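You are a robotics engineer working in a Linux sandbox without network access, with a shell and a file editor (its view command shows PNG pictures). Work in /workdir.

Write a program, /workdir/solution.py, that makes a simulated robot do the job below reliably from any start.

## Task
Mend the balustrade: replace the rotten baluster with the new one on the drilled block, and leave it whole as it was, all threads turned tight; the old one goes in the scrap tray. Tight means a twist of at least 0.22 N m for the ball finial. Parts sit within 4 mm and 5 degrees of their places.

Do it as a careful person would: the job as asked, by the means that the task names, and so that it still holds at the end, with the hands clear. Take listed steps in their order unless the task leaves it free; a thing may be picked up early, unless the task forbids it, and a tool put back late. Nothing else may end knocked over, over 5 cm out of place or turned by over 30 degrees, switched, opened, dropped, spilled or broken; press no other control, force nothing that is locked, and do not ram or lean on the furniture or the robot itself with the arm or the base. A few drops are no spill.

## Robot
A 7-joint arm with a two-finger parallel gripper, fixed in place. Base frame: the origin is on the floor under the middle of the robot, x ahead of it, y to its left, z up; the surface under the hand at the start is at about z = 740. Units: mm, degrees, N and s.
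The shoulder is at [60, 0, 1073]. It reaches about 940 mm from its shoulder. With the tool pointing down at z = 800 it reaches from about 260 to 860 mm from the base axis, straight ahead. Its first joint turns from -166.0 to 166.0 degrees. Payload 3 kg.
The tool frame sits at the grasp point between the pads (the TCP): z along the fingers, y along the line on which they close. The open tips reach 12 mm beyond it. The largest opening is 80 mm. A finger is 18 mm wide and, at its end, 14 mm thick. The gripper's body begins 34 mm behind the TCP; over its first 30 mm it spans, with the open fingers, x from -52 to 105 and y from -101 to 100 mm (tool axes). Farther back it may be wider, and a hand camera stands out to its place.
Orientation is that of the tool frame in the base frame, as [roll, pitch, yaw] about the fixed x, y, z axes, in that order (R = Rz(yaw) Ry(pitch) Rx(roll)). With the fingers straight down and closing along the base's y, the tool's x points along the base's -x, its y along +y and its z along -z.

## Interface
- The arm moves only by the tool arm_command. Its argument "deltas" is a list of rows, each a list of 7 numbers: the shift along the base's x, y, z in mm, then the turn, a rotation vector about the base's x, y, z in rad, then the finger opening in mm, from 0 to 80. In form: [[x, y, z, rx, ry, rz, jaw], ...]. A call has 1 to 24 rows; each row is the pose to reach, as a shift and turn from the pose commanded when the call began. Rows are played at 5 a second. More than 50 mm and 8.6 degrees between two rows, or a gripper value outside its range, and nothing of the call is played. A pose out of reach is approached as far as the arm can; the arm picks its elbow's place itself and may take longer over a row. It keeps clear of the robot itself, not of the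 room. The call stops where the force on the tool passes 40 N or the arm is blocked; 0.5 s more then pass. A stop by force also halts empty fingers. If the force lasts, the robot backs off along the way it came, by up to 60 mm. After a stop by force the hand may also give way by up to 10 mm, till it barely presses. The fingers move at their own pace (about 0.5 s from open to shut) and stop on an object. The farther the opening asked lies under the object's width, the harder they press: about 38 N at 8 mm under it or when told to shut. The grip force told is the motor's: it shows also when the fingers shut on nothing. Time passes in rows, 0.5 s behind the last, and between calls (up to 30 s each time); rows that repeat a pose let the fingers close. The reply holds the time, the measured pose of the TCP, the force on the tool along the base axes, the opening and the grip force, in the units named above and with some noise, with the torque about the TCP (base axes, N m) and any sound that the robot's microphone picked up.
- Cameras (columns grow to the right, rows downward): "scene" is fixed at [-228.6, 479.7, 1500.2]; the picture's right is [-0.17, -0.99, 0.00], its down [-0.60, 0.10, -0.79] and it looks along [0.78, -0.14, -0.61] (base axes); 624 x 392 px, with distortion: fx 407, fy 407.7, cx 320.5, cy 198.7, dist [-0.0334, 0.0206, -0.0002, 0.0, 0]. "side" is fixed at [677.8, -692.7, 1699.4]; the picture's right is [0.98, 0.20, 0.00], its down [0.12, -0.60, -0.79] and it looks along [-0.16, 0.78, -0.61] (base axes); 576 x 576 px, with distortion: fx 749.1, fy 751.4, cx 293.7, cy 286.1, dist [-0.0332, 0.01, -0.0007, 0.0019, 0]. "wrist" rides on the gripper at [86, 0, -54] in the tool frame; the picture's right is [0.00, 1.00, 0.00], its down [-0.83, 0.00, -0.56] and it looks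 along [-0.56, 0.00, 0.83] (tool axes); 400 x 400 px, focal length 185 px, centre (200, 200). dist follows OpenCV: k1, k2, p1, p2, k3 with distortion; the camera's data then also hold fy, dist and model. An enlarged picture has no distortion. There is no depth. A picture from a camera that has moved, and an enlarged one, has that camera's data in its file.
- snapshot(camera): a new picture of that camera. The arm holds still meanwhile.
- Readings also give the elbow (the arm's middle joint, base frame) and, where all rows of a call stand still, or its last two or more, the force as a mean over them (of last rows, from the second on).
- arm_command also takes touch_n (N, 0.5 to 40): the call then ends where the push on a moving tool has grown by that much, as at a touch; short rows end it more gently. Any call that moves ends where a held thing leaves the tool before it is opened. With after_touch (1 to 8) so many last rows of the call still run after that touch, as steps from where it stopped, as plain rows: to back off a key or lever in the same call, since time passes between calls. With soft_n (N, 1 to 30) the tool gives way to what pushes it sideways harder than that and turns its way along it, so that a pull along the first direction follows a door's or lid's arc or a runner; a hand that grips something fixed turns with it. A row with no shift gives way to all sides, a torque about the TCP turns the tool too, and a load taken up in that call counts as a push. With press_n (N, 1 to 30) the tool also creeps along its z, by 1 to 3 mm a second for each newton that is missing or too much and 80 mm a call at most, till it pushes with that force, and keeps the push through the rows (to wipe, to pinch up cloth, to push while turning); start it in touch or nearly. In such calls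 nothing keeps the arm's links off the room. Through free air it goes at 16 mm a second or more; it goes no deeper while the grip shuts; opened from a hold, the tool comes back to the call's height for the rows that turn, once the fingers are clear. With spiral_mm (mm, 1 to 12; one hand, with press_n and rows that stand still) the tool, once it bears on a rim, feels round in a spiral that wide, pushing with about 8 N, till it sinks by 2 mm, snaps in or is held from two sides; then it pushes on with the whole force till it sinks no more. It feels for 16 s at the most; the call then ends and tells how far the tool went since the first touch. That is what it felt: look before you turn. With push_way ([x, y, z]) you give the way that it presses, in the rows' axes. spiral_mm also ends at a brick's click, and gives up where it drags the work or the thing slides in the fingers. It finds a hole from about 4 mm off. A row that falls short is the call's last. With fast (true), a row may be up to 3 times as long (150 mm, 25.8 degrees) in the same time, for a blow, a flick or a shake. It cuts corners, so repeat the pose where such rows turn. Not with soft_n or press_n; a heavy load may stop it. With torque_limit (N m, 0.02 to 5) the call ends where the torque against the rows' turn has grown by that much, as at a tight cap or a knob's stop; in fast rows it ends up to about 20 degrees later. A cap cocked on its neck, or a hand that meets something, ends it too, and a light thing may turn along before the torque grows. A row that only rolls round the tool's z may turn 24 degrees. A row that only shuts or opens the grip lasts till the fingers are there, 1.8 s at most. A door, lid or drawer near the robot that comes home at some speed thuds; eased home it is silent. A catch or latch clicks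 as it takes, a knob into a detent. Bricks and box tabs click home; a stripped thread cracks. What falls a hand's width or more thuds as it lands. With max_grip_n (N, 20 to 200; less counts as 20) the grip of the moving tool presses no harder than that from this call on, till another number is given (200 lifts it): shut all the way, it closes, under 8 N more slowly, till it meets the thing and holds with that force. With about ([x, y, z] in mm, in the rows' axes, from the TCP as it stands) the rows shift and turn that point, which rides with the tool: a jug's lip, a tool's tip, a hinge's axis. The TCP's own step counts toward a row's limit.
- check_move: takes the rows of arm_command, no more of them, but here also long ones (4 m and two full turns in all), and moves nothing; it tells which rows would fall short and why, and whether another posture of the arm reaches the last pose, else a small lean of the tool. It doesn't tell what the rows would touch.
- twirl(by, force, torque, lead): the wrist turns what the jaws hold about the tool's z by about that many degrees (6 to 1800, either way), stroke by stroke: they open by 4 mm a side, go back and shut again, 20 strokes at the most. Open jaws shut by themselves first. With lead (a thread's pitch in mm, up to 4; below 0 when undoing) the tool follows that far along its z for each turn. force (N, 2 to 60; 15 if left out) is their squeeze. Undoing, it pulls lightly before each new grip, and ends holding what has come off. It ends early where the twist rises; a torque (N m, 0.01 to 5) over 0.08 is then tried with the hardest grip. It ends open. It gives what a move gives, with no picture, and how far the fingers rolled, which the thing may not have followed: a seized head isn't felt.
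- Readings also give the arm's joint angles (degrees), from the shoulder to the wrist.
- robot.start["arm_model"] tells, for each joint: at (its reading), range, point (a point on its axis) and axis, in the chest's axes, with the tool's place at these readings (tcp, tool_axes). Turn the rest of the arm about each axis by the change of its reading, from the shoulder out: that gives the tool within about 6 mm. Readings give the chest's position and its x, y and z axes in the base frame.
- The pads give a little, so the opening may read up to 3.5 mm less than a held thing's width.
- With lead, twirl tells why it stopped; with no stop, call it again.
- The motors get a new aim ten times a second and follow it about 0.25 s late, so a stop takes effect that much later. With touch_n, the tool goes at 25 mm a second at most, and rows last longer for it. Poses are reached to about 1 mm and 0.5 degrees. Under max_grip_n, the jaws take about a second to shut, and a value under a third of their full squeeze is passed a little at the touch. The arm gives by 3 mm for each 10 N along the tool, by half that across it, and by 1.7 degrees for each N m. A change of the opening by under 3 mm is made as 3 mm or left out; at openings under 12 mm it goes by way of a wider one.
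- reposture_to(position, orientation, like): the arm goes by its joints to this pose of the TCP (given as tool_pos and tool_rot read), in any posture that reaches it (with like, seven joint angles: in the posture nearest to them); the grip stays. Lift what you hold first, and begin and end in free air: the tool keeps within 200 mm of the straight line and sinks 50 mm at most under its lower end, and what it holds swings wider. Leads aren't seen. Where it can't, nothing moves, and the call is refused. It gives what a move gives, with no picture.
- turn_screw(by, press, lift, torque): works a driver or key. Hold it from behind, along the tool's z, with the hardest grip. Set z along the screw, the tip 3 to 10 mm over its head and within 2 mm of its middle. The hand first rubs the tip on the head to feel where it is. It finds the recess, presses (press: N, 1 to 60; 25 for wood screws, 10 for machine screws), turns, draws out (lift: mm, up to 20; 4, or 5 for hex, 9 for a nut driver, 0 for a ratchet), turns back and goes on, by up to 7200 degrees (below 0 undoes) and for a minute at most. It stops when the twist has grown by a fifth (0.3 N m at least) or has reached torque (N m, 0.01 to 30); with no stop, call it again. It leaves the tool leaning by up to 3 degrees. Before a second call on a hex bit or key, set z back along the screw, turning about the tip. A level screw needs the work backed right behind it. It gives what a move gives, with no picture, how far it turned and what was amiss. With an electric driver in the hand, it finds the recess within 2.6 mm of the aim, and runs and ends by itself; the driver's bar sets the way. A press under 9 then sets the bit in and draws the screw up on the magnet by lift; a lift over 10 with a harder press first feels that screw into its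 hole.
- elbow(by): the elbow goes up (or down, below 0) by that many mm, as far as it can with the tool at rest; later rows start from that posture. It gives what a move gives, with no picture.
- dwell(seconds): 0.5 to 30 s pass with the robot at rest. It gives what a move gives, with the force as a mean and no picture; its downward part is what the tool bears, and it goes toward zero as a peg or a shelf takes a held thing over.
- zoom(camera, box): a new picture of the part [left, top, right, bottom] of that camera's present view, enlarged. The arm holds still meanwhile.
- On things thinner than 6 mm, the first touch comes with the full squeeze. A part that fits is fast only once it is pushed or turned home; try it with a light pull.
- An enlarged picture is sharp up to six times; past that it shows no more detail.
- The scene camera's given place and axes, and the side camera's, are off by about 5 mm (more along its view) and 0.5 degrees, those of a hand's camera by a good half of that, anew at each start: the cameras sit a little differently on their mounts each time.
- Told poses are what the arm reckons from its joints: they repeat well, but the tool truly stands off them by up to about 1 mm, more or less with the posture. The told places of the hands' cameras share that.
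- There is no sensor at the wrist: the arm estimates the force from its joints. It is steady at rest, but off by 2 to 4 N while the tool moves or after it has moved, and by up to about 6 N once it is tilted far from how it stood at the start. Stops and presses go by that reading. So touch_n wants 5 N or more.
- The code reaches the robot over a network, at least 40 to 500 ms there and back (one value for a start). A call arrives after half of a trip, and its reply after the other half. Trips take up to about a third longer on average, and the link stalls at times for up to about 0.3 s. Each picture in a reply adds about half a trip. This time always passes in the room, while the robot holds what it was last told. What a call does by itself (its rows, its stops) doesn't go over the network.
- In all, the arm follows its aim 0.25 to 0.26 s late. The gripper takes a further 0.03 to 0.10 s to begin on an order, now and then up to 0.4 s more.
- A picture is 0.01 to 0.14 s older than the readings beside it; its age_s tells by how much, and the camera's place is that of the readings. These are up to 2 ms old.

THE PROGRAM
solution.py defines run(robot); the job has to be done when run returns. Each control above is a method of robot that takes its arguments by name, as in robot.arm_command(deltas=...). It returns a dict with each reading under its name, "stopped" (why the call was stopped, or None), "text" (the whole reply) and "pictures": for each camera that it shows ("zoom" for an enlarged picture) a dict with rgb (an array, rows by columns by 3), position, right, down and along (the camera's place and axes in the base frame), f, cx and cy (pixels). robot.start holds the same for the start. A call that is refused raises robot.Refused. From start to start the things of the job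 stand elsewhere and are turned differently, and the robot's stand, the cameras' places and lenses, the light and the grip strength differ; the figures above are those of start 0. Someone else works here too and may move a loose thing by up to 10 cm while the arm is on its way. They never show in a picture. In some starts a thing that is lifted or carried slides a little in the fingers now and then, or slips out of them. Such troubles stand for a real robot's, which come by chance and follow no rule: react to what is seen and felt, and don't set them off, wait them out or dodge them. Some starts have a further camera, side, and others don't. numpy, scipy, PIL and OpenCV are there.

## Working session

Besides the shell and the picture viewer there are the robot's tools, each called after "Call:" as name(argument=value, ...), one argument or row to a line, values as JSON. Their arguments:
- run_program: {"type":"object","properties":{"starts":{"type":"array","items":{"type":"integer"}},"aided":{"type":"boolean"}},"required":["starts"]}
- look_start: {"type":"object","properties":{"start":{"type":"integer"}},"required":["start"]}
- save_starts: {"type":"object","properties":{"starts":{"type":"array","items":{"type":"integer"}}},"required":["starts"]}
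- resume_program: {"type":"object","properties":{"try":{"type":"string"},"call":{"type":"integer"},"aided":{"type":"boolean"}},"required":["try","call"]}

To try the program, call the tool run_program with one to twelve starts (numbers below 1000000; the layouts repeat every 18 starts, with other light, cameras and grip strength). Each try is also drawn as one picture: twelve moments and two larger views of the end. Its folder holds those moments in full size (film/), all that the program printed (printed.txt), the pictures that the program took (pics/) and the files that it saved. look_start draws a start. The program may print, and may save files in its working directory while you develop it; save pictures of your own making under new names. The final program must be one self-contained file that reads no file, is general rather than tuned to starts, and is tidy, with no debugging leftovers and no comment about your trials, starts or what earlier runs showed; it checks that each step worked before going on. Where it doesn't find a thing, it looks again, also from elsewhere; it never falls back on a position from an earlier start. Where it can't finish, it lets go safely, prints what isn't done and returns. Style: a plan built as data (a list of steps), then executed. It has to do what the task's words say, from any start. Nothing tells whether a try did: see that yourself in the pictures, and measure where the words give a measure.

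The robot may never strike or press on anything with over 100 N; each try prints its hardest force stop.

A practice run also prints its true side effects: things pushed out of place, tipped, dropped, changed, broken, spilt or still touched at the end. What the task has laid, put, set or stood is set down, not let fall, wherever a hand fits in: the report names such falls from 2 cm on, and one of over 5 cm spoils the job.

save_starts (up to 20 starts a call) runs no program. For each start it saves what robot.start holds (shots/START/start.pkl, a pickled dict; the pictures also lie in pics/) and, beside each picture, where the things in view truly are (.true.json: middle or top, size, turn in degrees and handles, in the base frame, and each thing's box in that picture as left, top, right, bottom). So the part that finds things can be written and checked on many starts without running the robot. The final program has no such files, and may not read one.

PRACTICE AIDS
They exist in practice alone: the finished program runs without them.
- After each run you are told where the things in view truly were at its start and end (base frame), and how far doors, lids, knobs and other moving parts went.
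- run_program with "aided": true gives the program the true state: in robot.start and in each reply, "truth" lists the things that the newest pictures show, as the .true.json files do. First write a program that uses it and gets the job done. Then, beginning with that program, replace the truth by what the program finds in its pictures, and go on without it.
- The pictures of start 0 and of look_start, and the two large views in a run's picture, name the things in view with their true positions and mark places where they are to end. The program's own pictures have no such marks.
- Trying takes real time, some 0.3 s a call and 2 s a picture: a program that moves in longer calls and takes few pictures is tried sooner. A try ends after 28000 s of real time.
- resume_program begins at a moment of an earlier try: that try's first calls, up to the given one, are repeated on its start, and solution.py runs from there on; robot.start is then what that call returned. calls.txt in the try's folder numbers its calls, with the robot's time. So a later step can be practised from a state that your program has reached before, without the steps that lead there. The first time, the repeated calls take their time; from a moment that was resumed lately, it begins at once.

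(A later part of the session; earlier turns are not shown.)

```bash
cd /workdir && cat src/70_skills.py src/90_plan.py
```

```text
# ---------------------------------------------------------------- handling the parts

LEANS = (0, 10, 17, 22, 27)
LYING_LEANS = (0, 12, 24, -22, -44)     # the hand just clears the bench at the extremes


class Handling(Workplace):
    """Taking parts up, setting them down and putting them in their seats."""

    def lean_for(self, *points):
        """The least lean of the tool at which the arm reaches these points."""
        return min(LEANS, key=lambda lean: lean + sum(Pose(p, azimuth(p), lean).strain() for p in points))

    def facing(self, yaw):
        """A small merit for a yaw at which the camera sees the balusters side by side."""
        return 6 * abs(heading(yaw) @ self.sill.axes[:, 1])

    def grips(self, part, leans=(0,)):
        """The poses in which the fingers can take a part."""
        point = part.grip_point()
        if not part.kind.round:
            return [Pose.of(point, part.axes @ yawed(flip) @ TOOL_DOWN) for flip in (0, 180)]
        if not part.lies():
            return [Pose(point, azimuth(point) + twist, lean) for twist in range(-100, 191, 10) for lean in leans]
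        if part.kind is FINIAL:     # by its ball, or end to end
            ways = [(1, 0, side, lean) for side in (0, -30, 30, 180, 150, 210) for lean in LYING_LEANS]
            ways += [(1, -5.5, side, lean) for side in (90, -90) for lean in LYING_LEANS]
        else:                       # near either end, the fingers tipped towards its middle
            ways = [(end, part.kind.grip, side, lean) for end in (1, -1) for side in (0, 180) for lean in LYING_LEANS
                    if lean * heading(side)[0] >= 0 and end * part.axes[2, 2] > -0.15]
        return [Pose(part.world(end * height * UP), wrap(bearing(-end * part.axes[:, 2]) + side, azimuth(point) + 45),
                     lean).backed(6.5) for end, height, side, lean in ways]

    def reach_for(self, part, grips, bonus=lambda pose: 0.0):
        """Bring the open fingers round a part, in the best of the poses that grips() gives for it."""
        arm = self.arm

        def nearest(grip):
            return min(grips(), key=lambda pose: np.linalg.norm(np.r_[pose.angles - grip.angles,
                                                                      pose.position - grip.position]))

        for _ in range(5):
            points, arm.jaw = self.obstacles([part]), part.opening()
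            _, (grip,) = self.choose([(self.worth(pose, points) + bonus(pose), [pose]) for pose in grips()])
            lookout = grip.backed(65) if part.kind.round else grip.shifted(150 * UP + 50 * grip.axes[:, 0])
            self.travel(lookout.within_reach())
            if self.locate(part):
                continue
            grip = nearest(grip)
            self.hop(grip.backed(42))
            if not arm.feel(grip, 8) and self.confirm([self.eyes.close_up([part])], [part], (2, 2, 0.5, *LEVEL, 1)):
                arm.move(nearest(grip))
                return
            arm.move(grip.backed(42))
        raise Trouble(f"the fingers did not get round the {part.name}")

    def shut_on(self, part, **options):
        self.arm.set_jaw(part.kind.width - 9.5, **options)
        if not -3.5 < self.arm.opening - part.kind.width < 3.5 + part.opening() - part.kind.opening:
            raise Trouble(f"the fingers did not get hold of the {part.name}")

    def lift(self, part):
        """Draw the gripped part up and out of its seat."""
        tool = self.arm.tool
        across = tool.axes[:, 1]
        if part.kind is BALUSTER and part.local(tool.position)[2] < 0:
            part.axes = part.axes @ tipped(180)
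        if abs(part.axes[:, 2] @ across) < 0.7:
            part.origin = part.origin - (part.grip_point() - tool.position) @ across * across
        self.arm.pick_up(part)
        base, part.base = part.base, None
        if not self.arm.pull(14 + (part.kind.depth if base else 0)):
            part.base = base
            self.release(part)
            raise Trouble(f"the {part.name} does not come away")

    def take(self, part, leans=(0,), bonus=lambda pose: 0.0):
        self.reach_for(part, lambda: self.grips(part, leans), bonus)
        self.shut_on(part, max_grip_n=200)
        self.lift(part)

    def check_hold(self):
        """Look how the held part lies in the fingers now: it may have slid down or swung."""
        part = self.arm.held
        if fit_held(self.eyes.close_up([part]), part, self.things, self.arm.tool.axes) < GOOD_FIT:
            raise Trouble(f"the {part.name} does not lie in the fingers as it should")
        self.arm.take_hold(part)

    def release(self, part):
        self.arm.let_go(part.opening())
        self.arm.move(self.arm.aim.backed(45), step=12)

    def resting_pose(self, part, place, yaw):
        """The pose that has the held part on place: upright, or nearly, if the hand has room for that; else lying."""
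        upright = self.arm.pose_for(place, yaw)
        tilt = np.clip(upright.lean, -56, 30) - upright.lean
        if abs(upright.lean) > 40 if part.kind is BALUSTER else abs(tilt) > 20 or abs(upright.roll) > 12:
            return self.arm.pose_lying(place, yaw)
        return self.arm.pose_for(place + part.kind.height(tilt) * UP, yaw, tilt)

    def free_places(self, part, reserved, twists):
        """Free places on the bench for a part, as merit, place and the tool's yaw; the roomy ones come first."""
        bench, hull, others = self.bench, part.kind.hull, self.besides([part])
        room = np.minimum(bench.room, bench.distance_to(others + reserved))
        tall = [thing for thing in others if thing.fill(999)[:, 2].max() > BENCH_Z + 100]
        elbow_room = np.minimum(bench.distance_to(tall), bench.distance_from(bench.height >= 100) + 60)
        places = bench.grid[::2, ::2][room[::2, ::2] > 30]
        places = places[np.abs(np.linalg.norm((places - SHOULDER)[:, :2], axis=1) - 560) < 190]
        sides = np.array([azimuth(place) for place in places])
        length = {FINIAL: 0.0, BALUSTER: TIP_Z}.get(part.kind, hull.high[0] - hull.high[1] / 2)
        spine, options = np.linspace(-length, length, 23)[:, None, None], []
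        for twist in twists:
            ways = np.array([heading(side + twist) for side in sides]).reshape(-1, 3)
            margins = room[bench.cells(places + spine * ways)].min(0) - hull.high[1]
            merits = (np.minimum(margins, 50) + 0.25 * np.minimum(elbow_room[bench.cells(places)], 210)
                      - 0.02 * np.linalg.norm(places - self.sill.origin, axis=1))
            options += [(merits[k], places[k], sides[k] + twist) for k in np.flatnonzero(margins > 12)]
        if not options:
            raise Trouble(f"there is no room on the bench for the {part.name}")
        spread = np.random.default_rng(0).uniform(0, 12, len(options))
        return [options[k] for k in np.argsort([-option[0] for option in options] - spread)[:300]]

    def spot_for_rail(self, rail, reserved):
        """A stand-in for a rail at the place on the bench that would suit it best."""
        points, best = self.obstacles([rail]), (-math.inf, None)
        for merit, place, yaw in self.free_places(rail, reserved, range(-90, 181, 10)):
            spot = rail.at(place + rail.kind.height(0) * UP, yawed(yaw))
            pose = Pose(spot.origin + rail.kind.grip * UP, yaw)
            if merit + 40 - pose.strain() > best[0]:
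                best = max(best, (merit + self.worth(pose, points, rail.kind.opening), spot), key=lambda b: b[0])
        return best[1]

    def parking(self, part):
        """Where to put the held part, and the tool's yaw there. That leaves room for the rails still to come off."""
        arm, points, reserved, options = self.arm, self.obstacles([]), [], []
        for rail in self.things:
            if rail.base is self.sill and not rail.kind.round and self.parts["new baluster"].base is not self.sill:
                reserved.append(self.spot_for_rail(rail, reserved))
        outward = 5 < arm.pose_for(part.origin, 0).lean < 28
        twists = range(-40, 41, 20) if outward else range(-90, 181, 30 if part.kind.round else 10)
        for merit, place, yaw in self.free_places(part, reserved, twists):
            pose = self.resting_pose(part, place, yaw)
            if options and merit + 40 - pose.strain() < max(option[0] for option in options) - 5:
                continue
            worth, there = self.worth(pose, points, part.opening()), copy.copy(part)
            there.put(*arm.carried(pose))
            if there.tilt() > 45:
                worth = min(worth, max(self.worth(grip, points) for grip in self.grips(there) if there.is_righted_by(grip)))
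            options.append((merit + worth, [pose], place, yaw))
        return self.choose(options)[2:]

    def set_down(self, part):
        """Put the held part on a free place on the bench."""
        arm = self.arm
        for _ in range(3):
            place, yaw = self.parking(part)
            self.travel(self.resting_pose(part, place, yaw).shifted(55 * UP))
            self.check_hold()
            pose = self.resting_pose(part, place, yaw)
            arm.move(pose.shifted(50 * UP))
            arm.feel(pose.shifted(-2 * UP), 6)
            if arm.tool.position[2] < pose.position[2] + 3.5:
                part.put(*arm.carried(arm.tool.at_height(pose.position[2])))
                if not part.lies():
                    part.axes = swing(part.axes[:, 2], UP) @ part.axes
                return self.release(part)
            self.bench.room[self.bench.distance_to([part]) < 20] = 0
            arm.move(arm.aim.shifted(50 * UP))
        raise Trouble(f"the {part.name} could not be set down")

    def sight_guides(self, part, lookout):
        """From lookout(), find exactly where the studs or the socket for the held part are."""
        for _ in range(4):
            self.travel(lookout().within_reach())
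            if self.locate(self.sill):
                continue
            guides = Body("guides", part.guides(), *self.sill.pose(), tint="grey")
            spread = (1.5, 1.5, 0.2, 0, 0, 0 if part.kind.round else 0.5)
            if fit([self.eyes.close_up([guides])], [guides], self.things, spread) > GOOD_FIT - 0.15:
                move_together(self.group(self.sill), self.sill.origin, guides.origin - self.sill.origin,
                              guides.axes @ self.sill.axes.T)
            return
        raise Trouble("the balustrade does not stay in its place")

    def hover(self, origin, yaw):
        """Bring the held part exactly to origin."""
        self.hop(self.arm.pose_for(origin, yaw))
        self.check_hold()
        pose = self.arm.pose_for(origin, yaw)
        self.arm.move(pose, angle_step=4)
        error = (pose.position - self.arm.tool.position) * [1, 1, 0]
        if np.linalg.norm(error) > 0.4:
            self.arm.move(pose.shifted(error))

    def seat_yaw(self, part):
        """The tool's yaw for putting the held baluster or rail in its place."""
        arm, home = self.arm, self.sill.world(part.home)
        if part.kind.round:
            points = self.obstacles([])
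            poses = [arm.pose_for(home, yaw) for yaw in self.socket_yaws(home)]
            return self.choose([(self.facing(pose.yaw) + self.worth(pose, points, part.kind.opening),
                                 [pose.shifted(40 * UP), pose]) for pose in poses])[1][0].yaw
        yaw = arm.tool.yaw + self.sill.yaw() - part.yaw()
        yaws = [wrap(yaw + flip, azimuth(home) + 45) for flip in (0, 180)]
        return yaws[0] if arm.pose_for(home, yaws[0]).strain() <= arm.pose_for(home, yaws[1]).strain() + 20 else yaws[1]

    def socket_yaws(self, home):
        return wrap(self.sill.yaw() + np.arange(0, 360, 10), azimuth(home) + 45)

    def enter(self, part, rim):
        """Lower the held part 6 mm past the height where it meets its guides. Returns whether it took them all."""
        arm = self.arm
        goal = arm.aim.shifted((rim - 6 - part.origin[2]) * UP)
        poses = arm.aim.line_to(goal.shifted(7 * UP), 3.0)
        for k in range(1, 19):
            sway = 0.0 if part.kind.round else 1.3 * min(1, (18 - k) / 3)
            poses.append(Pose(goal.position + sway * heading(60 * k) + 7 * (1 - k / 18) * UP,
                              goal.yaw + 0.3 * sway * math.sin(k / 2), goal.lean, goal.roll))
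        arm.play(poses, touch_n=12)
        self.check_hold()
        ends = part.world([(0, 0, 0)] if part.kind.round else [(x, 0, 0) for x in STUD_X])
        return ends[:, 2].max() < rim - 2.7

    def seat(self, part):
        """Lower the held baluster or rail into its place on the sill, and let go of it."""
        arm, depth = self.arm, part.kind.depth

        def lookout():
            pose = arm.pose_for(self.sill.world(part.home) + (depth + 25) * UP, self.seat_yaw(part))
            if part.kind.round:
                return pose
            crosswise = pose.yaw + (90 if pose.yaw < azimuth(pose.position) + 45 else -90)
            return Pose(pose.position + 70 * UP + 40 * heading(crosswise), crosswise)

        for offset in (0, 0, 1.5, -1.5):
            self.sight_guides(part, lookout)
            home = self.sill.world(part.home + [offset, 0, 0])
            self.hover(home + (depth + 7) * UP, arm.aim.yaw if part.kind.round else self.seat_yaw(part))
            start = arm.aim
            if self.enter(part, home[2] + depth):
                arm.feel(start.shifted(-(depth + 8.5) * UP), 8)
                if part.origin[2] < home[2] + 3.5:
                    part.set_on(self.sill, part.home)
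                    return self.release(part)
            if not arm.pull(start.position[2] - arm.aim.position[2]):
                arm.lost = part
                self.release(part)
                raise Trouble(f"the {part.name} is stuck")
        raise Trouble(f"the {part.name} did not go into its place")

    def laying_path(self, part, way, slope):
        """Poses that set the held baluster's foot down at one end of the tray and lower its head to the other."""
        along = way * self.tray.axes[:, 1]
        yaw = wrap(bearing(along * np.sign(slope)), azimuth(self.tray.origin) + 45)
        if slope == 90:
            return [self.arm.pose_lying(self.tray.world((0, 0, TRAY_FLOOR + z)), yaw) for z in (12, 6, 2, -1)]
        foot = self.tray.world((0, 0, TRAY_FLOOR + 2)) + 76 * along
        tip = (part.world(-TIP_Z * UP) - self.arm.tool.position) @ self.arm.tool.axes
        length, lean = math.hypot(tip[0], tip[2]), slope - math.degrees(math.atan2(-tip[0], tip[2]))
        rises = np.linspace(math.radians(90 - abs(slope)), math.asin(29 / length), 12)
        return [Pose(foot + length * (math.sin(rise) * UP - math.cos(rise) * along), yaw, lean)
                for rise, lean in zip(rises, np.linspace(lean, math.copysign(24, slope), 12))]

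    def lay_in_tray(self, part):
        """Lay the held baluster down in the tray; in a light grip it swivels as its foot touches."""
        arm = self.arm
        self.look_from_above(self.tray.origin, 440)
< truncated lines 270-277 >
...  options.append((min(self.worth(pose, points) for pose in path[::-3]), path, way, slope))
            _, path, way, slope = self.choose(options)
            self.travel(path[0].shifted(45 * UP))
            if not self.locate(self.tray):
                break
        self.check_hold()
        path = self.laying_path(part, way, slope)
        arm.feel(path[0].shifted(6 * UP), 10)
        arm.set_jaw(arm.jaw, max_grip_n=20)
        arm.play(path, touch_n=14)
        if arm.tool.position[2] > path[-1].position[2] + 12:
            raise Trouble(f"the {part.name} did not go down into the tray")
        part.put(self.tray.world((0, 0, TRAY_FLOOR + 13)), swing(UP, -way * self.tray.axes[:, 1]))
        self.release(part)


# ---------------------------------------------------------------- the threads

FREE_AFTER = 360 * THREAD_DEPTH / THREAD_PITCH      # degrees of turn from tight to free
TIGHT = 0.22                                        # N m
FIRM_TWIST = 0.48                                   # N m to aim for; much more would turn the whole balustrade


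class Threading(Handling):
    """Turning the finials off and on, stroke by stroke, about the upright through the ball."""

    def stroke_range(self, finial):
        """The tool's lean, and the least and greatest yaw of a stroke, at the finial's stud."""
        ball = self.sill.world(finial.home)
        points, side, choices = self.obstacles(self.group(self.sill)), azimuth(ball), []
        for lean in LEANS:
            yaws = side + (np.arange(-80, 81, 5) if lean else np.arange(-100, 191, 5))
            poses = [Pose(ball + 10 * UP, yaw, lean) for yaw in yaws]
            runs, _ = ndimage.label([pose.stretch() <= MAX_STRETCH and self.gaps(pose, points)[:4].min() > 0
                                     for pose in poses])
            if runs.any():
                run = yaws[runs == 1 + np.argmax(np.bincount(runs)[1:])]
                choices.append((min(np.ptp(run), 120 if lean else 300) - lean, lean, run[0], run[-1]))
        if not choices or max(choices)[3] - max(choices)[2] < 30:
            raise Trouble(f"the {finial.name} is out of reach")
        return max(choices)[1:]

    def thread_height(self, finial):
        """Where the ball of a finial on its stud is, going by how far it is undone."""
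        return self.sill.world(finial.home)[2] + THREAD_PITCH * np.clip(finial.slack, 0, FREE_AFTER) / 360

    def grip_ball(self, finial, yaw, lean):
        self.reach_for(finial, lambda: [Pose(finial.origin * [1, 1, 0] + self.thread_height(finial) * UP, yaw, lean)])

    def stroke(self, finial, yaw, step=22.0, **options):
        """Turn the tool to this yaw about the finial's axis; shut fingers take the finial along its thread."""
        arm = self.arm
        start, slack, shut = arm.aim, finial.slack, arm.jaw < finial.kind.width
        finial.slack = slack + shut * (yaw - start.yaw)
        goal = Pose(finial.origin * [1, 1, 0] + self.thread_height(finial) * UP, yaw, start.lean)
        stopped = arm.play(start.line_to(goal, 5.0, min(step, 8.4 if abs(goal.lean) > 0.5 else 22)), **options)
        finial.slack = slack + shut * (arm.aim.yaw - start.yaw)
        finial.origin = finial.origin * [1, 1, 0] + self.thread_height(finial) * UP
        return stopped

    def comes_away(self):
        """Pull lightly on the gripped finial: does it follow?"""
        arm = self.arm
        start, height, force = arm.aim, arm.tool.position[2], arm.force[2]
        arm.move(start.shifted(3.2 * UP))
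        follows = arm.tool.position[2] > height + 1.5 and arm.force[2] > min(force, 0) - 3.5
        arm.move(start)
        return follows

    def unscrew(self, finial):
        """Turn a finial off its stud and lift it."""
        arm = self.arm
        lean, low, high = self.stroke_range(finial)
        self.grip_ball(finial, low, lean)
        while finial.slack < 2.5 * FREE_AFTER:
            self.shut_on(finial, max_grip_n=200)
            if self.stroke(finial, high):
                raise Trouble(f"the {finial.name} does not turn")
            if finial.slack > FREE_AFTER + 200 and self.comes_away():
                return self.lift(finial)
            arm.set_jaw(finial.kind.opening)
            self.stroke(finial, low)
        raise Trouble(f"the {finial.name} does not come off")

    def stand_up(self, finial):
        """Bring a lying finial onto its foot. If it lies awkwardly for that, it is laid out in a free place first."""
        for _ in range(4):
            if not finial.lies():
                return
            self.take(finial, bonus=lambda grip: 38.0 * finial.is_righted_by(grip))
            self.set_down(finial)
            self.find_anew(finial)
        raise Trouble(f"the {finial.name} does not stand")

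    def fetch(self, finial, lean):
        """Take a finial up at the lean that its stud needs. One that is hemmed in goes to a freer place first."""
        for leans in (LEANS, LEANS, [lean]):
            self.stand_up(finial)
            self.take(finial, leans, lambda pose: 30.0 * (pose.lean == lean))
            if abs(self.arm.pose_for(finial.origin, 0).lean - lean) < 3 or len(leans) == 1:
                return
            self.set_down(finial)

    def start_thread(self, finial, low, high):
        """Set the held finial on its stud and give it a first stroke."""
        arm = self.arm
        for _ in range(4):
            self.sight_guides(finial, lambda: arm.pose_for(self.sill.world(finial.home) + 35 * UP, high))
            top = self.sill.world(finial.home) + THREAD_DEPTH * UP
            self.hover(top + 8 * UP, high)
            arm.feel(arm.aim.shifted(-9.5 * UP), 8)
            if finial.origin[2] < top[2] + 3:
                ball = top - 1.5 * UP
                count = math.ceil((high - low) / 8)
                arm.play([arm.pose_for(ball - THREAD_PITCH * (high - yaw) / 360 * UP, yaw)
                          for yaw in np.linspace(high, low, count + 1)])
                arm.move(arm.aim.shifted(1.5 * UP))
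                if not self.comes_away():
                    arm.let_go(finial.kind.opening)
                    finial.slack = FREE_AFTER - (high - low)
                    finial.set_on(self.sill, finial.home + THREAD_PITCH * finial.slack / 360 * UP)
                    return
            arm.move(arm.aim.shifted(20 * UP))
        raise Trouble(f"the {finial.name} does not take the thread")

    def tighten(self, finial, lean, low, high):
        """Turn a finial that sits on its thread home: fast at first, then step by step till the twist is there."""
        arm, idle, twists = self.arm, [], [0.0] * 6
        self.grip_ball(finial, high, lean)
        while finial.slack > -1000:
            idle, firm = idle[-3:] + [arm.twist], False
            self.shut_on(finial, max_grip_n=200)
            if finial.slack > 130:
                self.stroke(finial, max(low, high - finial.slack + 120), torque_limit=0.3)
            while arm.aim.yaw > low + 3 and not firm:
                self.stroke(finial, max(low, arm.aim.yaw - (4 if max(twists[-2:]) > 0.2 else 12)))
                twists.append(arm.twist - np.mean(idle))
                firm = np.mean(twists[-2:]) > FIRM_TWIST or np.mean(twists[-6:]) > TIGHT + 0.1
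            arm.set_jaw(finial.kind.opening)
            if firm and np.mean(twists[-3:]) - (arm.twist - np.mean(idle)) > TIGHT:
                finial.slack = 0.0
                finial.set_on(self.sill, finial.home)
                return self.release(finial)
            idle.append(arm.twist)
            self.stroke(finial, high)
        raise Trouble(f"the {finial.name} does not get tight")


# ---------------------------------------------------------------- the job

class Job(Threading):
    """The steps of the plan. Each can be taken up again from whatever state a trouble has left."""

    def take_off_finial(self, name):
        finial = self.parts[name]
        if finial.base is self.sill:
            self.unscrew(finial)
            self.set_down(finial)

    def take_off_rail(self, name):
        rail = self.parts[name]
        if rail.base is self.sill:
            self.take(rail)
            self.set_down(rail)

    def find_rotten(self):
        """The rotten baluster is the one that has lost the colour of wood."""
        views, facing = [], wrap(self.sill.yaw() + 90 - azimuth(self.sill.origin), 0, 180)
        for twist in (facing, facing / 2 + 20, facing / 2 - 20):
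            self.look_from_above(self.sill.origin + 60 * UP + 60 * heading(azimuth(self.sill.origin) + twist), 320, twist)
            self.locate(self.sill)
            views.append(self.eyes.close_up(self.balusters))
            shares = [tint_share(views, baluster, self.things, "wood") for baluster in self.balusters]
            if sorted(shares)[1] > min(shares) + 0.3:
                rotten = self.parts["rotten baluster"] = self.balusters[int(np.argmin(shares))]
                rotten.name, rotten.tint = "rotten baluster", "grey"
                self.parts["new baluster"].home = rotten.home
                return
        raise Trouble("no baluster looks rotten")

    def lies_in_tray(self, part):
        ends = self.tray.local(part.world([TIP_Z * UP, -TIP_Z * UP]))
        return TRAY.hull.distance(ends).max() < 0

    def scrap(self, name):
        part = self.parts[name]
        if part is not self.arm.held and not self.lies_in_tray(part):
            self.take(part, [self.lean_for(part.grip_point() + 30 * UP)],
                      lambda pose: self.facing(pose.yaw) - 0.3 * abs(pose.lean))
        if part is self.arm.held:
            self.lay_in_tray(part)
        self.look_from_above(self.tray.origin, 300)
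        if not self.confirm([self.eyes.close_up([self.tray])], [part], (20, 20, 2, 0, 0, 15)):
            self.find_anew(part)
        if not self.lies_in_tray(part):
            raise Trouble(f"the {name} does not lie in the tray")
        part.base = self.tray

    def sits(self, part):
        """Whether a baluster or rail is in its place on the sill."""
        ends = np.array([(-100, 0, 0), (100, 0, 0)]) * (not part.kind.round)
        return part.base is self.sill and np.abs(self.sill.local(part.world(ends)) - ends - part.home).max() < 3

    def put_baluster_in(self, name):
        part = self.parts[name]
        home = self.sill.world(part.home)
        points = self.obstacles([part])

        @functools.cache
        def suits_socket(lean):
            poses = [Pose(home + part.kind.grip * UP, yaw, lean).backed(6) for yaw in self.socket_yaws(home)]
            worth = max(self.worth(pose, points, part.kind.opening) for pose in poses) if abs(lean) < 75 else 0
            return 38 * np.clip(worth / 5, 0, 1)

        for _ in range(3):
            if self.sits(part):
                return
            if part is not self.arm.held:
                self.take(part, [self.lean_for(part.grip_point(), home + 90 * UP)],
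                          lambda pose: part.lies() and suits_socket(round(part.upright_lean(pose))))
            if abs(self.arm.pose_for(home, 0).lean) < 75:
                return self.seat(part)
            self.set_down(part)
        raise Trouble(f"the {name} cannot be brought upright")

    def put_rail_back(self, name):
        rail = self.parts[name]

        def suits_sill(pose):
            return -Pose.of(self.sill.world(rail.home), yawed(self.sill.yaw() - rail.yaw()) @ pose.axes).strain()

        if not self.sits(rail):
            self.take(rail, bonus=suits_sill)
            self.seat(rail)

    def screw_on(self, name):
        finial = self.parts[name]
        lean, low, high = self.stroke_range(finial)
        if finial.base is not self.sill:
            self.fetch(finial, lean)
            self.start_thread(finial, low, high)
        self.tighten(finial, lean, low, high)

    def inspect(self):
        """Look whether each part sits in its place."""
        views = []
        for twist in (-50, 50):
            self.look_from_above(self.sill.origin + 130 * UP, 350, twist)
            self.locate(self.sill)
            views.append(self.eyes.snapshot("wrist"))
        for name in ("new baluster", "handrail", "first finial", "second finial"):
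            if fit(views, [self.parts[name]], self.things, (1, 1, 0.7, *LEVEL, 0.3)) < GOOD_FIT - 0.1:
                raise Trouble(f"the {name} is not seen in its place")

    def recover(self):
        """After a trouble: draw the hand back, and find what has slipped. Only a baluster stays in the hand."""
        arm = self.arm
        if arm.held and arm.held.kind is not BALUSTER:
            self.set_down(arm.held)
        if arm.held:
            arm.set_jaw(arm.jaw, max_grip_n=200)
        elif arm.tool.position[2] < BENCH_Z + TRAVEL_HEIGHT:
            arm.set_jaw(max(arm.jaw, min(80, arm.opening + 18)))
            arm.move(arm.aim.backed(45).within_reach(), step=12)
        if arm.lost:
            self.find_anew(arm.lost)
            arm.lost = None

    def let_go(self):
        if self.arm.held:
            self.set_down(self.arm.held)

    def stand_clear(self):
        self.look_from_above(around_robot(azimuth(self.arm.aim.position), 550), 450)


PLAN = [
    ("find the balustrade", Job.find_balustrade),
    ("look the bench over", Job.survey),
    ("unscrew the first finial", Job.take_off_finial, "first finial"),
    ("unscrew the second finial", Job.take_off_finial, "second finial"),
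    ("lift the handrail off", Job.take_off_rail, "handrail"),
    ("lift the drilled rail off", Job.take_off_rail, "drilled rail"),
    ("find the rotten baluster", Job.find_rotten),
    ("lay the rotten baluster in the tray", Job.scrap, "rotten baluster"),
    ("put the new baluster in", Job.put_baluster_in, "new baluster"),
    ("put the drilled rail back", Job.put_rail_back, "drilled rail"),
    ("put the handrail back", Job.put_rail_back, "handrail"),
    ("screw the second finial tight", Job.screw_on, "second finial"),
    ("screw the first finial tight", Job.screw_on, "first finial"),
    ("check the balustrade", Job.inspect),
    ("stand clear", Job.stand_clear),
]
ATTEMPTS = 4


def attempt(robot, title, *actions):
    """Carry the actions out in turn. Returns whether all went well."""
    try:
        for action in actions:
            action()
    except (Trouble, robot.Refused) as trouble:
        print(f"{title}: {trouble}")
        return False
    return True


def run(robot):
    job = Job(robot)
    for number, (title, step, *arguments) in enumerate(PLAN):
        action = functools.partial(step, job, *arguments)
        if not (attempt(robot, title, action)
                or any(attempt(robot, title, job.recover, action) for _ in range(ATTEMPTS - 1))):
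            attempt(robot, "let go", job.let_go)
            attempt(robot, "stand clear", job.stand_clear)
            print("Not done: " + "; ".join(entry[0] for entry in PLAN[number:]))
            return
    print("The balustrade is mended.")
```

```bash
cd /workdir && cat src/30_vision.py src/40_search.py; sed -n 266,280p src/70_skills.py
```

```text
# ---------------------------------------------------------------- pictures

def ramp(values, low, high):
    return np.clip((values - low) / (high - low), 0, 1).astype(np.float32)


class Camera:
    """How far a camera truly sits from its told place, in its own axes, and how it renders the bench."""

    def __init__(self):
        self.shift, self.rotation, self.bench_colour = np.zeros(3), np.eye(3), None

    def learn_bench(self, views):
        """The bench top is the large bluish green surface in front of the robot."""
        x, y = np.meshgrid(np.arange(-200, 1000, 10.0), np.arange(-900, 900, 10.0))
        plane = np.dstack([x, y, np.full_like(x, BENCH_Z)])
        near = np.abs(np.hypot(x, y) - 675) < 325
        colours = np.vstack([v.sample(v.colour, v.project(plane)[0])[near & v.shows(plane)] for v in views])
        colours = colours[colours[:, 0] <= np.percentile(colours[:, 0], 85)]
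        middle = np.median(colours[colours[:, 1] <= np.percentile(colours[:, 1], 15)], axis=0)
        for _ in range(5):
            middle = np.median(colours[(np.abs(colours - middle) < [0.8, 0.07, 0.1]).all(1)], axis=0)
        self.bench_colour = middle


class View:
    """One picture with its camera."""

    def __init__(self, picture, camera, hand):
        self.camera, self.hand, self.tints = camera, hand, {}
        self.told_eye = vec(*picture["position"])
        self.told_axes = Rotation.from_matrix(np.array([picture[k] for k in ("right", "down", "along")]).T).as_matrix()
        self.f, self.centre = float(picture["f"]), vec(picture["cx"], picture["cy"]) - 0.5
        self.rgb = np.ascontiguousarray(picture["rgb"], np.uint8)
        if picture.get("dist") is not None:
            lens, plain = (np.array([[self.f, 0, self.centre[0]], [0, fy, self.centre[1]], [0, 0, 1]])
                           for fy in (picture.get("fy", self.f), self.f))
            self.rgb = cv2.undistort(self.rgb, lens, np.array(picture["dist"], float), None, plain)
        r, g, b = np.log(cv2.GaussianBlur(self.rgb.astype(np.float32), (0, 0), 0.8) + 10).transpose(2, 0, 1)
        self.colour = np.dstack([(r + g + b) / 3, r - g, g - b])
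        self.size = vec(self.rgb.shape[1], self.rgb.shape[0])

    @property
    def eye(self):
        return self.told_eye + self.told_axes @ self.camera.shift

    @property
    def axes(self):
        return self.told_axes @ self.camera.rotation

    def project(self, points):
        local = (points - self.eye) @ self.axes
        depth = np.maximum(local[..., 2], 1e-3)
        return self.centre + self.f * local[..., :2] / depth[..., None], depth

    def shows(self, points, margin=2):
        pixels, depth = self.project(points)
        return (depth > 20) & np.all((pixels > margin) & (pixels < self.size - 1 - margin), -1)

    def sample(self, image, pixels):
        return cv2.remap(image, pixels.astype(np.float32), None, cv2.INTER_LINEAR, borderMode=cv2.BORDER_REPLICATE)

    def tint(self, name):
        """For each pixel, from 0 to 1, how much it looks like bench, wood, red plastic or grey wood."""
        if not self.tints:
            light, warm, yellow = (self.colour - self.camera.bench_colour).transpose(2, 0, 1)
            red = ramp(warm - yellow, 0.36, 0.5) * ramp(warm, 0.35, 0.5)
            bench = self.bench_mask(light, warm, yellow)
            self.tints = {"bench": bench, "red": red, "wood": ramp(warm, 0.15, 0.36) * (1 - red),
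                          "grey": ramp(warm, 0.4, 0.2) * (1 - bench)}
        return self.tints[name]

    def bench_mask(self, light, warm, yellow):
        """Plainly green pixels, and the worn patches that join them without a sharp edge."""
        calm = cv2.GaussianBlur(warm + 0.12 * np.maximum(light, 0), (0, 0), 1.2)
        loose = (calm < 0.22) & (np.abs(yellow - 0.02) < 0.12) & (light > -1.0) & (self.clear_of([]) > 0)
        plain = ndimage.binary_opening(loose & (calm < 0.1), np.ones((3, 3)))
        patches, count = ndimage.label(loose & (ndimage.gaussian_gradient_magnitude(light, 0.8) < 0.035))
        green = np.r_[0, ndimage.mean(plain, patches, np.arange(1, count + 1))] > 0.5
        return cv2.morphologyEx((plain | green[patches]).astype(np.float32), cv2.MORPH_CLOSE, np.ones((3, 3)))

    def clear_of(self, bodies):
        """0 where the gripper or one of the bodies covers the picture, 1 elsewhere."""
        mask = np.ones(self.rgb.shape[:2], np.float32)
        for body in bodies + self.hand:
            for solid in body.solids:
                pixels, depth = self.project(body.world(solid.fill(15)))
                if (depth > 10).any():
                    cv2.fillConvexPoly(mask, cv2.convexHull(pixels[depth > 10].astype(np.int32)), 0)
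        return mask

    def tint_at(self, name, points, clear):
        """A tint at a grid of points, and where the picture shows them."""
        pixels = self.project(points)[0]
        seen = self.shows(points) * self.sample(clear, pixels)
        return self.sample(self.tint(name), pixels) * seen, seen

    def outline(self, bodies, others):
        """The samples of the bodies' edges that this picture should show."""
        eye = self.eye
        spacing = max(2.0, 7 * np.linalg.norm(bodies[0].origin - eye) / self.f)
        rows = np.vstack([body.edges(eye, spacing) for body in bodies])
        rows = rows[self.shows(rows[:, :3], 4)]
        for body in bodies + others + self.hand:
            if len(rows):
                rows = rows[~body.blocks(rows[:, :3], eye)]
        return rows


class EdgeSearch:
    """How strong the picture's edges are across each sample of a model's outline."""

    STEPS = 48

    def __init__(self, view, rows, body, reach):
        points, self.weight = rows[:, :3], rows[:, 6]
        pixels, depth = view.project(points)
        tangent = view.project(points + 0.1 * rows[:, 3:6])[0] - pixels
        tangent /= np.linalg.norm(tangent, axis=1, keepdims=True) + 1e-9
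        normal = tangent[:, ::-1] * [1, -1]
        pixel = depth / view.f
        self.noise = np.hypot(0.15, 0.45 * pixel)
        self.step = np.maximum(reach / self.STEPS, pixel / 3)
        offsets = np.arange(-self.STEPS, self.STEPS + 1) * (self.step / pixel)[:, None]
        across = pixels[:, None] + offsets[..., None] * normal[:, None]
        gap = np.maximum(1.0, self.step / pixel)[:, None, None] * normal[:, None]
        change = sum(view.sample(view.colour, across + gap + k * tangent[:, None])
                     - view.sample(view.colour, across - gap + k * tangent[:, None]) for k in (-2, 0, 2)) / 3
        self.strength = np.linalg.norm(change * [1.0, 1.6, 1.0], axis=2)
        if body.tint == "wood":     # lines drawn on the bench are no edges of it
            self.strength *= 1 - np.minimum(*(view.sample(view.tint("bench"), across + k * gap) for k in (-4, 4)))

        local = (points - view.eye) @ view.axes
        by_local = np.c_[normal, -(normal * local[:, :2]).sum(1) / local[:, 2]]
        by_world = by_local @ view.axes.T
        self.by_body = np.c_[by_world, np.cross(points - body.origin, by_world)]
        self.by_camera = -np.c_[by_local, np.cross(local, by_local)]

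    def peaks(self, count=4):
        """The strongest edges across each sample: their offsets in mm and how much they count."""
        s = self.strength
        height = np.where((s[:, 1:-1] > s[:, :-2]) & (s[:, 1:-1] >= s[:, 2:]), s[:, 1:-1], 0)
        index = np.argsort(-height, axis=1)[:, :count]
        before, top, after = (np.take_along_axis(s, index + k, 1) for k in range(3))
        between = np.clip(0.5 * (before - after) / np.minimum(before - 2 * top + after, -1e-9), -1, 1)
        height = np.take_along_axis(height, index, 1)
        return (index + 1 + between - self.STEPS) * self.step[:, None], height ** 2 / (height ** 2 + 0.06 ** 2)

    def score(self, changes):
        """For each change of pose, how well the outline would lie on edges."""
        worth = ndimage.maximum_filter1d(self.strength / (self.strength + 0.12), 5, axis=1)
        worth -= worth.mean(1, keepdims=True)
        keep = np.arange(0, len(worth), 1 + len(worth) // 250)
        index = np.rint(changes @ self.by_body[keep].T / self.step[keep]).astype(int) + self.STEPS
        return (worth[keep, np.clip(index, 0, 2 * self.STEPS)] * self.weight[keep]).sum(1)


def fit(views, bodies, others, spread, axes=np.eye(3), camera=None):
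    """Move the bodies together until their outlines lie on the edges in the pictures.

    spread is how far the pose may be off: mm along the axes, then degrees about them. With camera,
    that camera's seat is corrected too. Returns the share of the outline that was seen, counted
    for the direction in which it holds the bodies worst.
    """
    lead, others = bodies[0], [b for b in others if b not in bodies]
    sigma = np.r_[spread[:3], np.radians(spread[3:]), (3.0,) * 3, (0.006,) * 3] + 1e-7
    if camera is None:
        sigma[6:] = 1e-7
    frame = np.kron(np.eye(2), axes)
    extent = np.linalg.norm(lead.fill(200) - lead.origin, axis=1).max()
    widest = max(3.0, 1.3 * (sigma[:3].max() + extent * sigma[3:6].max()))
    total = np.zeros(12)
    for stage, reach in enumerate((widest, min(widest, 5.0), 3.0, 2.0)):
        outlines = [(view, view.outline(bodies, others)) for view in views]
        searches = [EdgeSearch(view, rows, lead, reach) for view, rows in outlines if len(rows) > 5]
        if not searches:
            return 0.0
        change = np.zeros(12)
        if stage == 0:
            random, width = np.random.default_rng(0), sigma[:6]
            for _ in range(4):
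                tried = change[:6] + np.vstack([np.zeros(6), random.uniform(-1, 1, (2500, 6))]) * width
                change[:6] = tried[np.argmax(sum(s.score(tried @ frame.T) for s in searches))]
                width = width * 0.45
        slopes = np.vstack([np.c_[s.by_body @ frame, s.by_camera * (camera is not None)] for s in searches])
        offsets, worth = (np.vstack(x) for x in zip(*(s.peaks() for s in searches)))
        noise, weight = (np.concatenate([getattr(s, k) for s in searches]) for k in ("noise", "weight"))
        for blur in np.geomspace(reach / 3, reach / 12, 8):
            miss = offsets - (slopes @ change)[:, None]
            share = worth * np.exp(-0.5 * miss ** 2 / (blur ** 2 + 2 * noise[:, None] ** 2))
            share /= share.sum(1, keepdims=True) + 0.15
            w = 0.2 * weight / noise ** 2
            normal = (slopes.T * (w * share.sum(1))) @ slopes + np.diag(sigma ** -2.0)
            pull = slopes.T @ (w * (share * offsets).sum(1)) - total / sigma ** 2
            change = sigma * np.linalg.solve(normal * np.outer(sigma, sigma), pull * sigma)
        total += change
        motion = frame @ change[:6]
        move_together(bodies, lead.origin.copy(), motion[:3], turn(motion[3:]))
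        if camera is not None:
            camera.shift = camera.shift + camera.rotation @ change[6:9]
            camera.rotation = camera.rotation @ turn(change[9:])
    on_edge = ((np.abs(miss) < 0.3 + 2 * noise[:, None]) & (worth > 0.3)).any(1)
    holds = weight[:, None] * (slopes[:, :3] @ axes.T @ lead.axes) ** 2
    return min(on_edge @ weight / (weight.sum() + 3), ((on_edge @ holds + 4) / (holds.sum(0) + 5)).min())


def level_grid(middle, reach, cell, z):
    """Points at height z on a square grid about middle; the first index runs along x."""
    steps = np.arange(-round(reach / cell), round(reach / cell) + 1) * cell
    x, y = np.meshgrid(middle[0] + steps, middle[1] + steps, indexing="ij")
    return np.dstack([x, y, np.full_like(x, z)])


def likely_places(views, bodies, others, reach, turns, count):
    """Shifts and turns on the level that put the bodies on their tint, and their surroundings off it."""
    lead, random, cell = bodies[0], np.random.default_rng(0), 5.0 if reach > 200 else 3.0
    inside = np.vstack([body.fill(7) for body in bodies if body.tint == lead.tint]) - lead.origin
    around = inside[random.integers(len(inside), size=2000)] + [15 * heading(a) for a in random.uniform(0, 360, 2000)]
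    around = around[cKDTree(inside).query(around)[0] > 11][:80]
    points = np.vstack([inside[random.integers(len(inside), size=120)], around])
    weights = np.r_[np.full(120, 1 / 120), np.full(len(around), -0.7 / len(around))]
    heights = np.round((lead.origin[2] + points[:, 2]) / 8) * 8
    rim, half = int(np.hypot(points[:, 0], points[:, 1]).max() / cell) + 2, round(reach / cell)
    levels, masks = {}, [cv2.erode(view.clear_of(others), np.ones((5, 5))) for view in views]
    for z in set(heights):
        grid = level_grid(lead.origin, (half + rim) * cell, cell, z)
        tint, seen = np.sum([view.tint_at(lead.tint, grid, mask) for view, mask in zip(views, masks)], axis=0)
        levels[z] = ((tint + 0.06) / (seen + 0.3)).astype(np.float32)
    scores = np.zeros((len(turns), 2 * half + 1, 2 * half + 1), np.float32)
    for score, angle in zip(scores, turns):
        corners = np.rint(points @ yawed(angle).T / cell).astype(int) + rim
        for (i, j, _), z, weight in zip(corners, heights, weights):
            score += np.float32(weight) * levels[z][i:i + 2 * half + 1, j:j + 2 * half + 1]
    away = np.linalg.norm((level_grid(lead.origin, half * cell, cell, 0) - SHOULDER)[..., :2], axis=2)
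    scores[:, (away < 200) | (away > 1000)] = -1
    places, apart = [], round(20 / cell)
    for _ in range(count):
        k, i, j = np.unravel_index(np.argmax(scores), scores.shape)
        places.append((float(scores[k, i, j]), vec(i - half, j - half, 0) * cell, turns[k]))
        scores[max(k - 2, 0):k + 3, max(i - apart, 0):i + apart + 1, max(j - apart, 0):j + apart + 1] = -1
    return [place for place in places if place[0] > max(0.15, 0.6 * places[0][0])]


def tint_share(views, body, others, name):
    """How much of what the pictures show of a body has this tint."""
    total = np.array([0.0, 3.0])
    for view in views:
        points = body.fill(6)
        points = points[::1 + len(points) // 300]
        for other in others:
            points = points[~other.blocks(points, view.eye)] if other is not body else points
        if len(points):
            inner = view.clear_of([]) * cv2.erode(view.clear_of([]) - view.clear_of([body]), np.ones((3, 3)))
            total += np.sum(view.tint_at(name, points[None], inner), axis=(1, 2))
    return total[0] / total[1]


def search(views, bodies, others, reach, turns, count=5):
    """Put the bodies where they match the pictures best. Returns the share of their outline seen there."""
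    start = [body.pose() for body in bodies]
    best = (0.0, 0.0, start)
    for score, shift, angle in likely_places(views, bodies, others, reach, turns, count):
        move_together(bodies, start[0][0], shift, yawed(angle))
        seen = fit(views, bodies, others, (8, 8, 0, 0, 0, 6 if len(turns) > 1 else 0))
        best = max(best, (seen + score, seen, [body.pose() for body in bodies]), key=lambda b: b[0])
        for body, pose in zip(bodies, start):
            body.put(*pose)
    for body, pose in zip(bodies, best[2]):
        body.put(*pose)
    return best[1]


def fit_held(view, part, others, tool_axes):
    """Fit a part that may have slid down between the fingers or swung about their line. Returns the share seen."""
    (origin, axes), line, found = part.pose(), tool_axes[:, 1], []
    for swung in (0, -4, 4, -14, 14, -28, 28):
        for slid, play in ((0, 1), (3, 2), (7, 2), (11, 2), (15, 2), (20, 3)):
            part.put(origin - slid * UP, turn(math.radians(swung) * line) @ axes)
            seen = fit([view], [part], others, (1 + play, 0.5, play, 0.3, play + abs(swung) / 4, 0.3), tool_axes)
            change = (np.linalg.norm(part.origin - origin) + 0.5 * angle_between(part.axes[:, 2], axes[:, 2])
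                      + 10 * angle_between(part.axes @ axes.T @ line, line))
            found.append((seen + 0.5 * tint_share([view], part, [], part.tint) - 0.004 * change, seen, part.pose()))
        _, seen, pose = max(found, key=lambda entry: entry[0])
        if seen > 0.75 and swung > 0:
            break
    part.put(*pose)
    return seen


class Bench:
    """Where the bench top is free, and how high the things on it stand that have no model."""

    MIDDLE, REACH, CELL, TALL = vec(250, 0, 0), 850.0, 10.0, 270.0

    def __init__(self, views, known, z):
        self.z = z
        self.grid = level_grid(self.MIDDLE, self.REACH, self.CELL, z)
        # The bright hand tints the picture near it, so that part counts half.
        masks = [(view.clear_of([]) + cv2.erode(view.clear_of([]), np.ones((131, 41)))) / 2 for view in views]
        height = np.full(self.grid.shape[:2], self.TALL)
        for level in np.arange(self.TALL - 15, -1, -15):
            open_air = [view.tint_at("bench", self.grid + level * UP, mask)[0] for view, mask in zip(views, masks)]
            height[np.sum(open_air, axis=0) > 0.9] = level
        patches, _ = ndimage.label(ndimage.binary_opening(height == 0, np.ones((5, 5))))
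        large = (np.bincount(patches.ravel()) > 150)[patches] & (patches > 0)
        top = cv2.fillConvexPoly(np.zeros(large.shape, np.uint8), cv2.convexHull(np.argwhere(large)[:, ::-1]), 1) > 0
        height[self.distance_to(known) < 30] = 0
        height = ndimage.grey_opening(height, 2)
        self.room = self.distance_from(~top | (height > 0))
        radius = np.linalg.norm(self.grid[..., :2] - SHOULDER[:2], axis=2)
        beyond = top[self.cells(SHOULDER + 0.85 * (self.grid - SHOULDER))] & (radius > 760)
        height[(ndimage.distance_transform_edt(top) < 3) & ~beyond | (radius > 1000)] = 0
        self.height = height
        flank = ndimage.minimum_filter(height, 3)
        self.points = np.vstack([(self.grid + level * UP)[(height >= level) & (flank < level + 15)]
                                 for level in np.arange(15, self.TALL + 1, 15)])

    def cells(self, points):
        index = np.rint((points[..., :2] - self.grid[0, 0, :2]) / self.CELL).astype(int)
        return tuple(np.moveaxis(np.clip(index, 0, len(self.grid) - 1), -1, 0))

    def distance_to(self, bodies):
        """For each cell, how far it lies from the ground that the bodies cover."""
        covered = np.zeros(self.grid.shape[:2], bool)
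        for body in bodies:
            covered[self.cells(body.fill(7))] = True
        return self.distance_from(covered)

    def distance_from(self, cells):
        return ndimage.distance_transform_edt(~cells) * self.CELL
    def lay_in_tray(self, part):
        """Lay the held baluster down in the tray; in a light grip it swivels as its foot touches."""
        arm = self.arm
        self.look_from_above(self.tray.origin, 440)
        self.locate(self.tray)
        self.check_hold()
        for _ in range(4):
            points, options = self.obstacles([self.tray]), []
            crosswise = abs(arm.pose_for(part.origin, 0).lean) > 45
            for way, slope in itertools.product((1, -1), (90,) if crosswise else (-40, 40, -30, 30)):
                path = self.laying_path(part, way, slope)
                options.append((min(self.worth(pose, points) for pose in path[::-3]), path, way, slope))
            _, path, way, slope = self.choose(options)
            self.travel(path[0].shifted(45 * UP))
            if not self.locate(self.tray):
```

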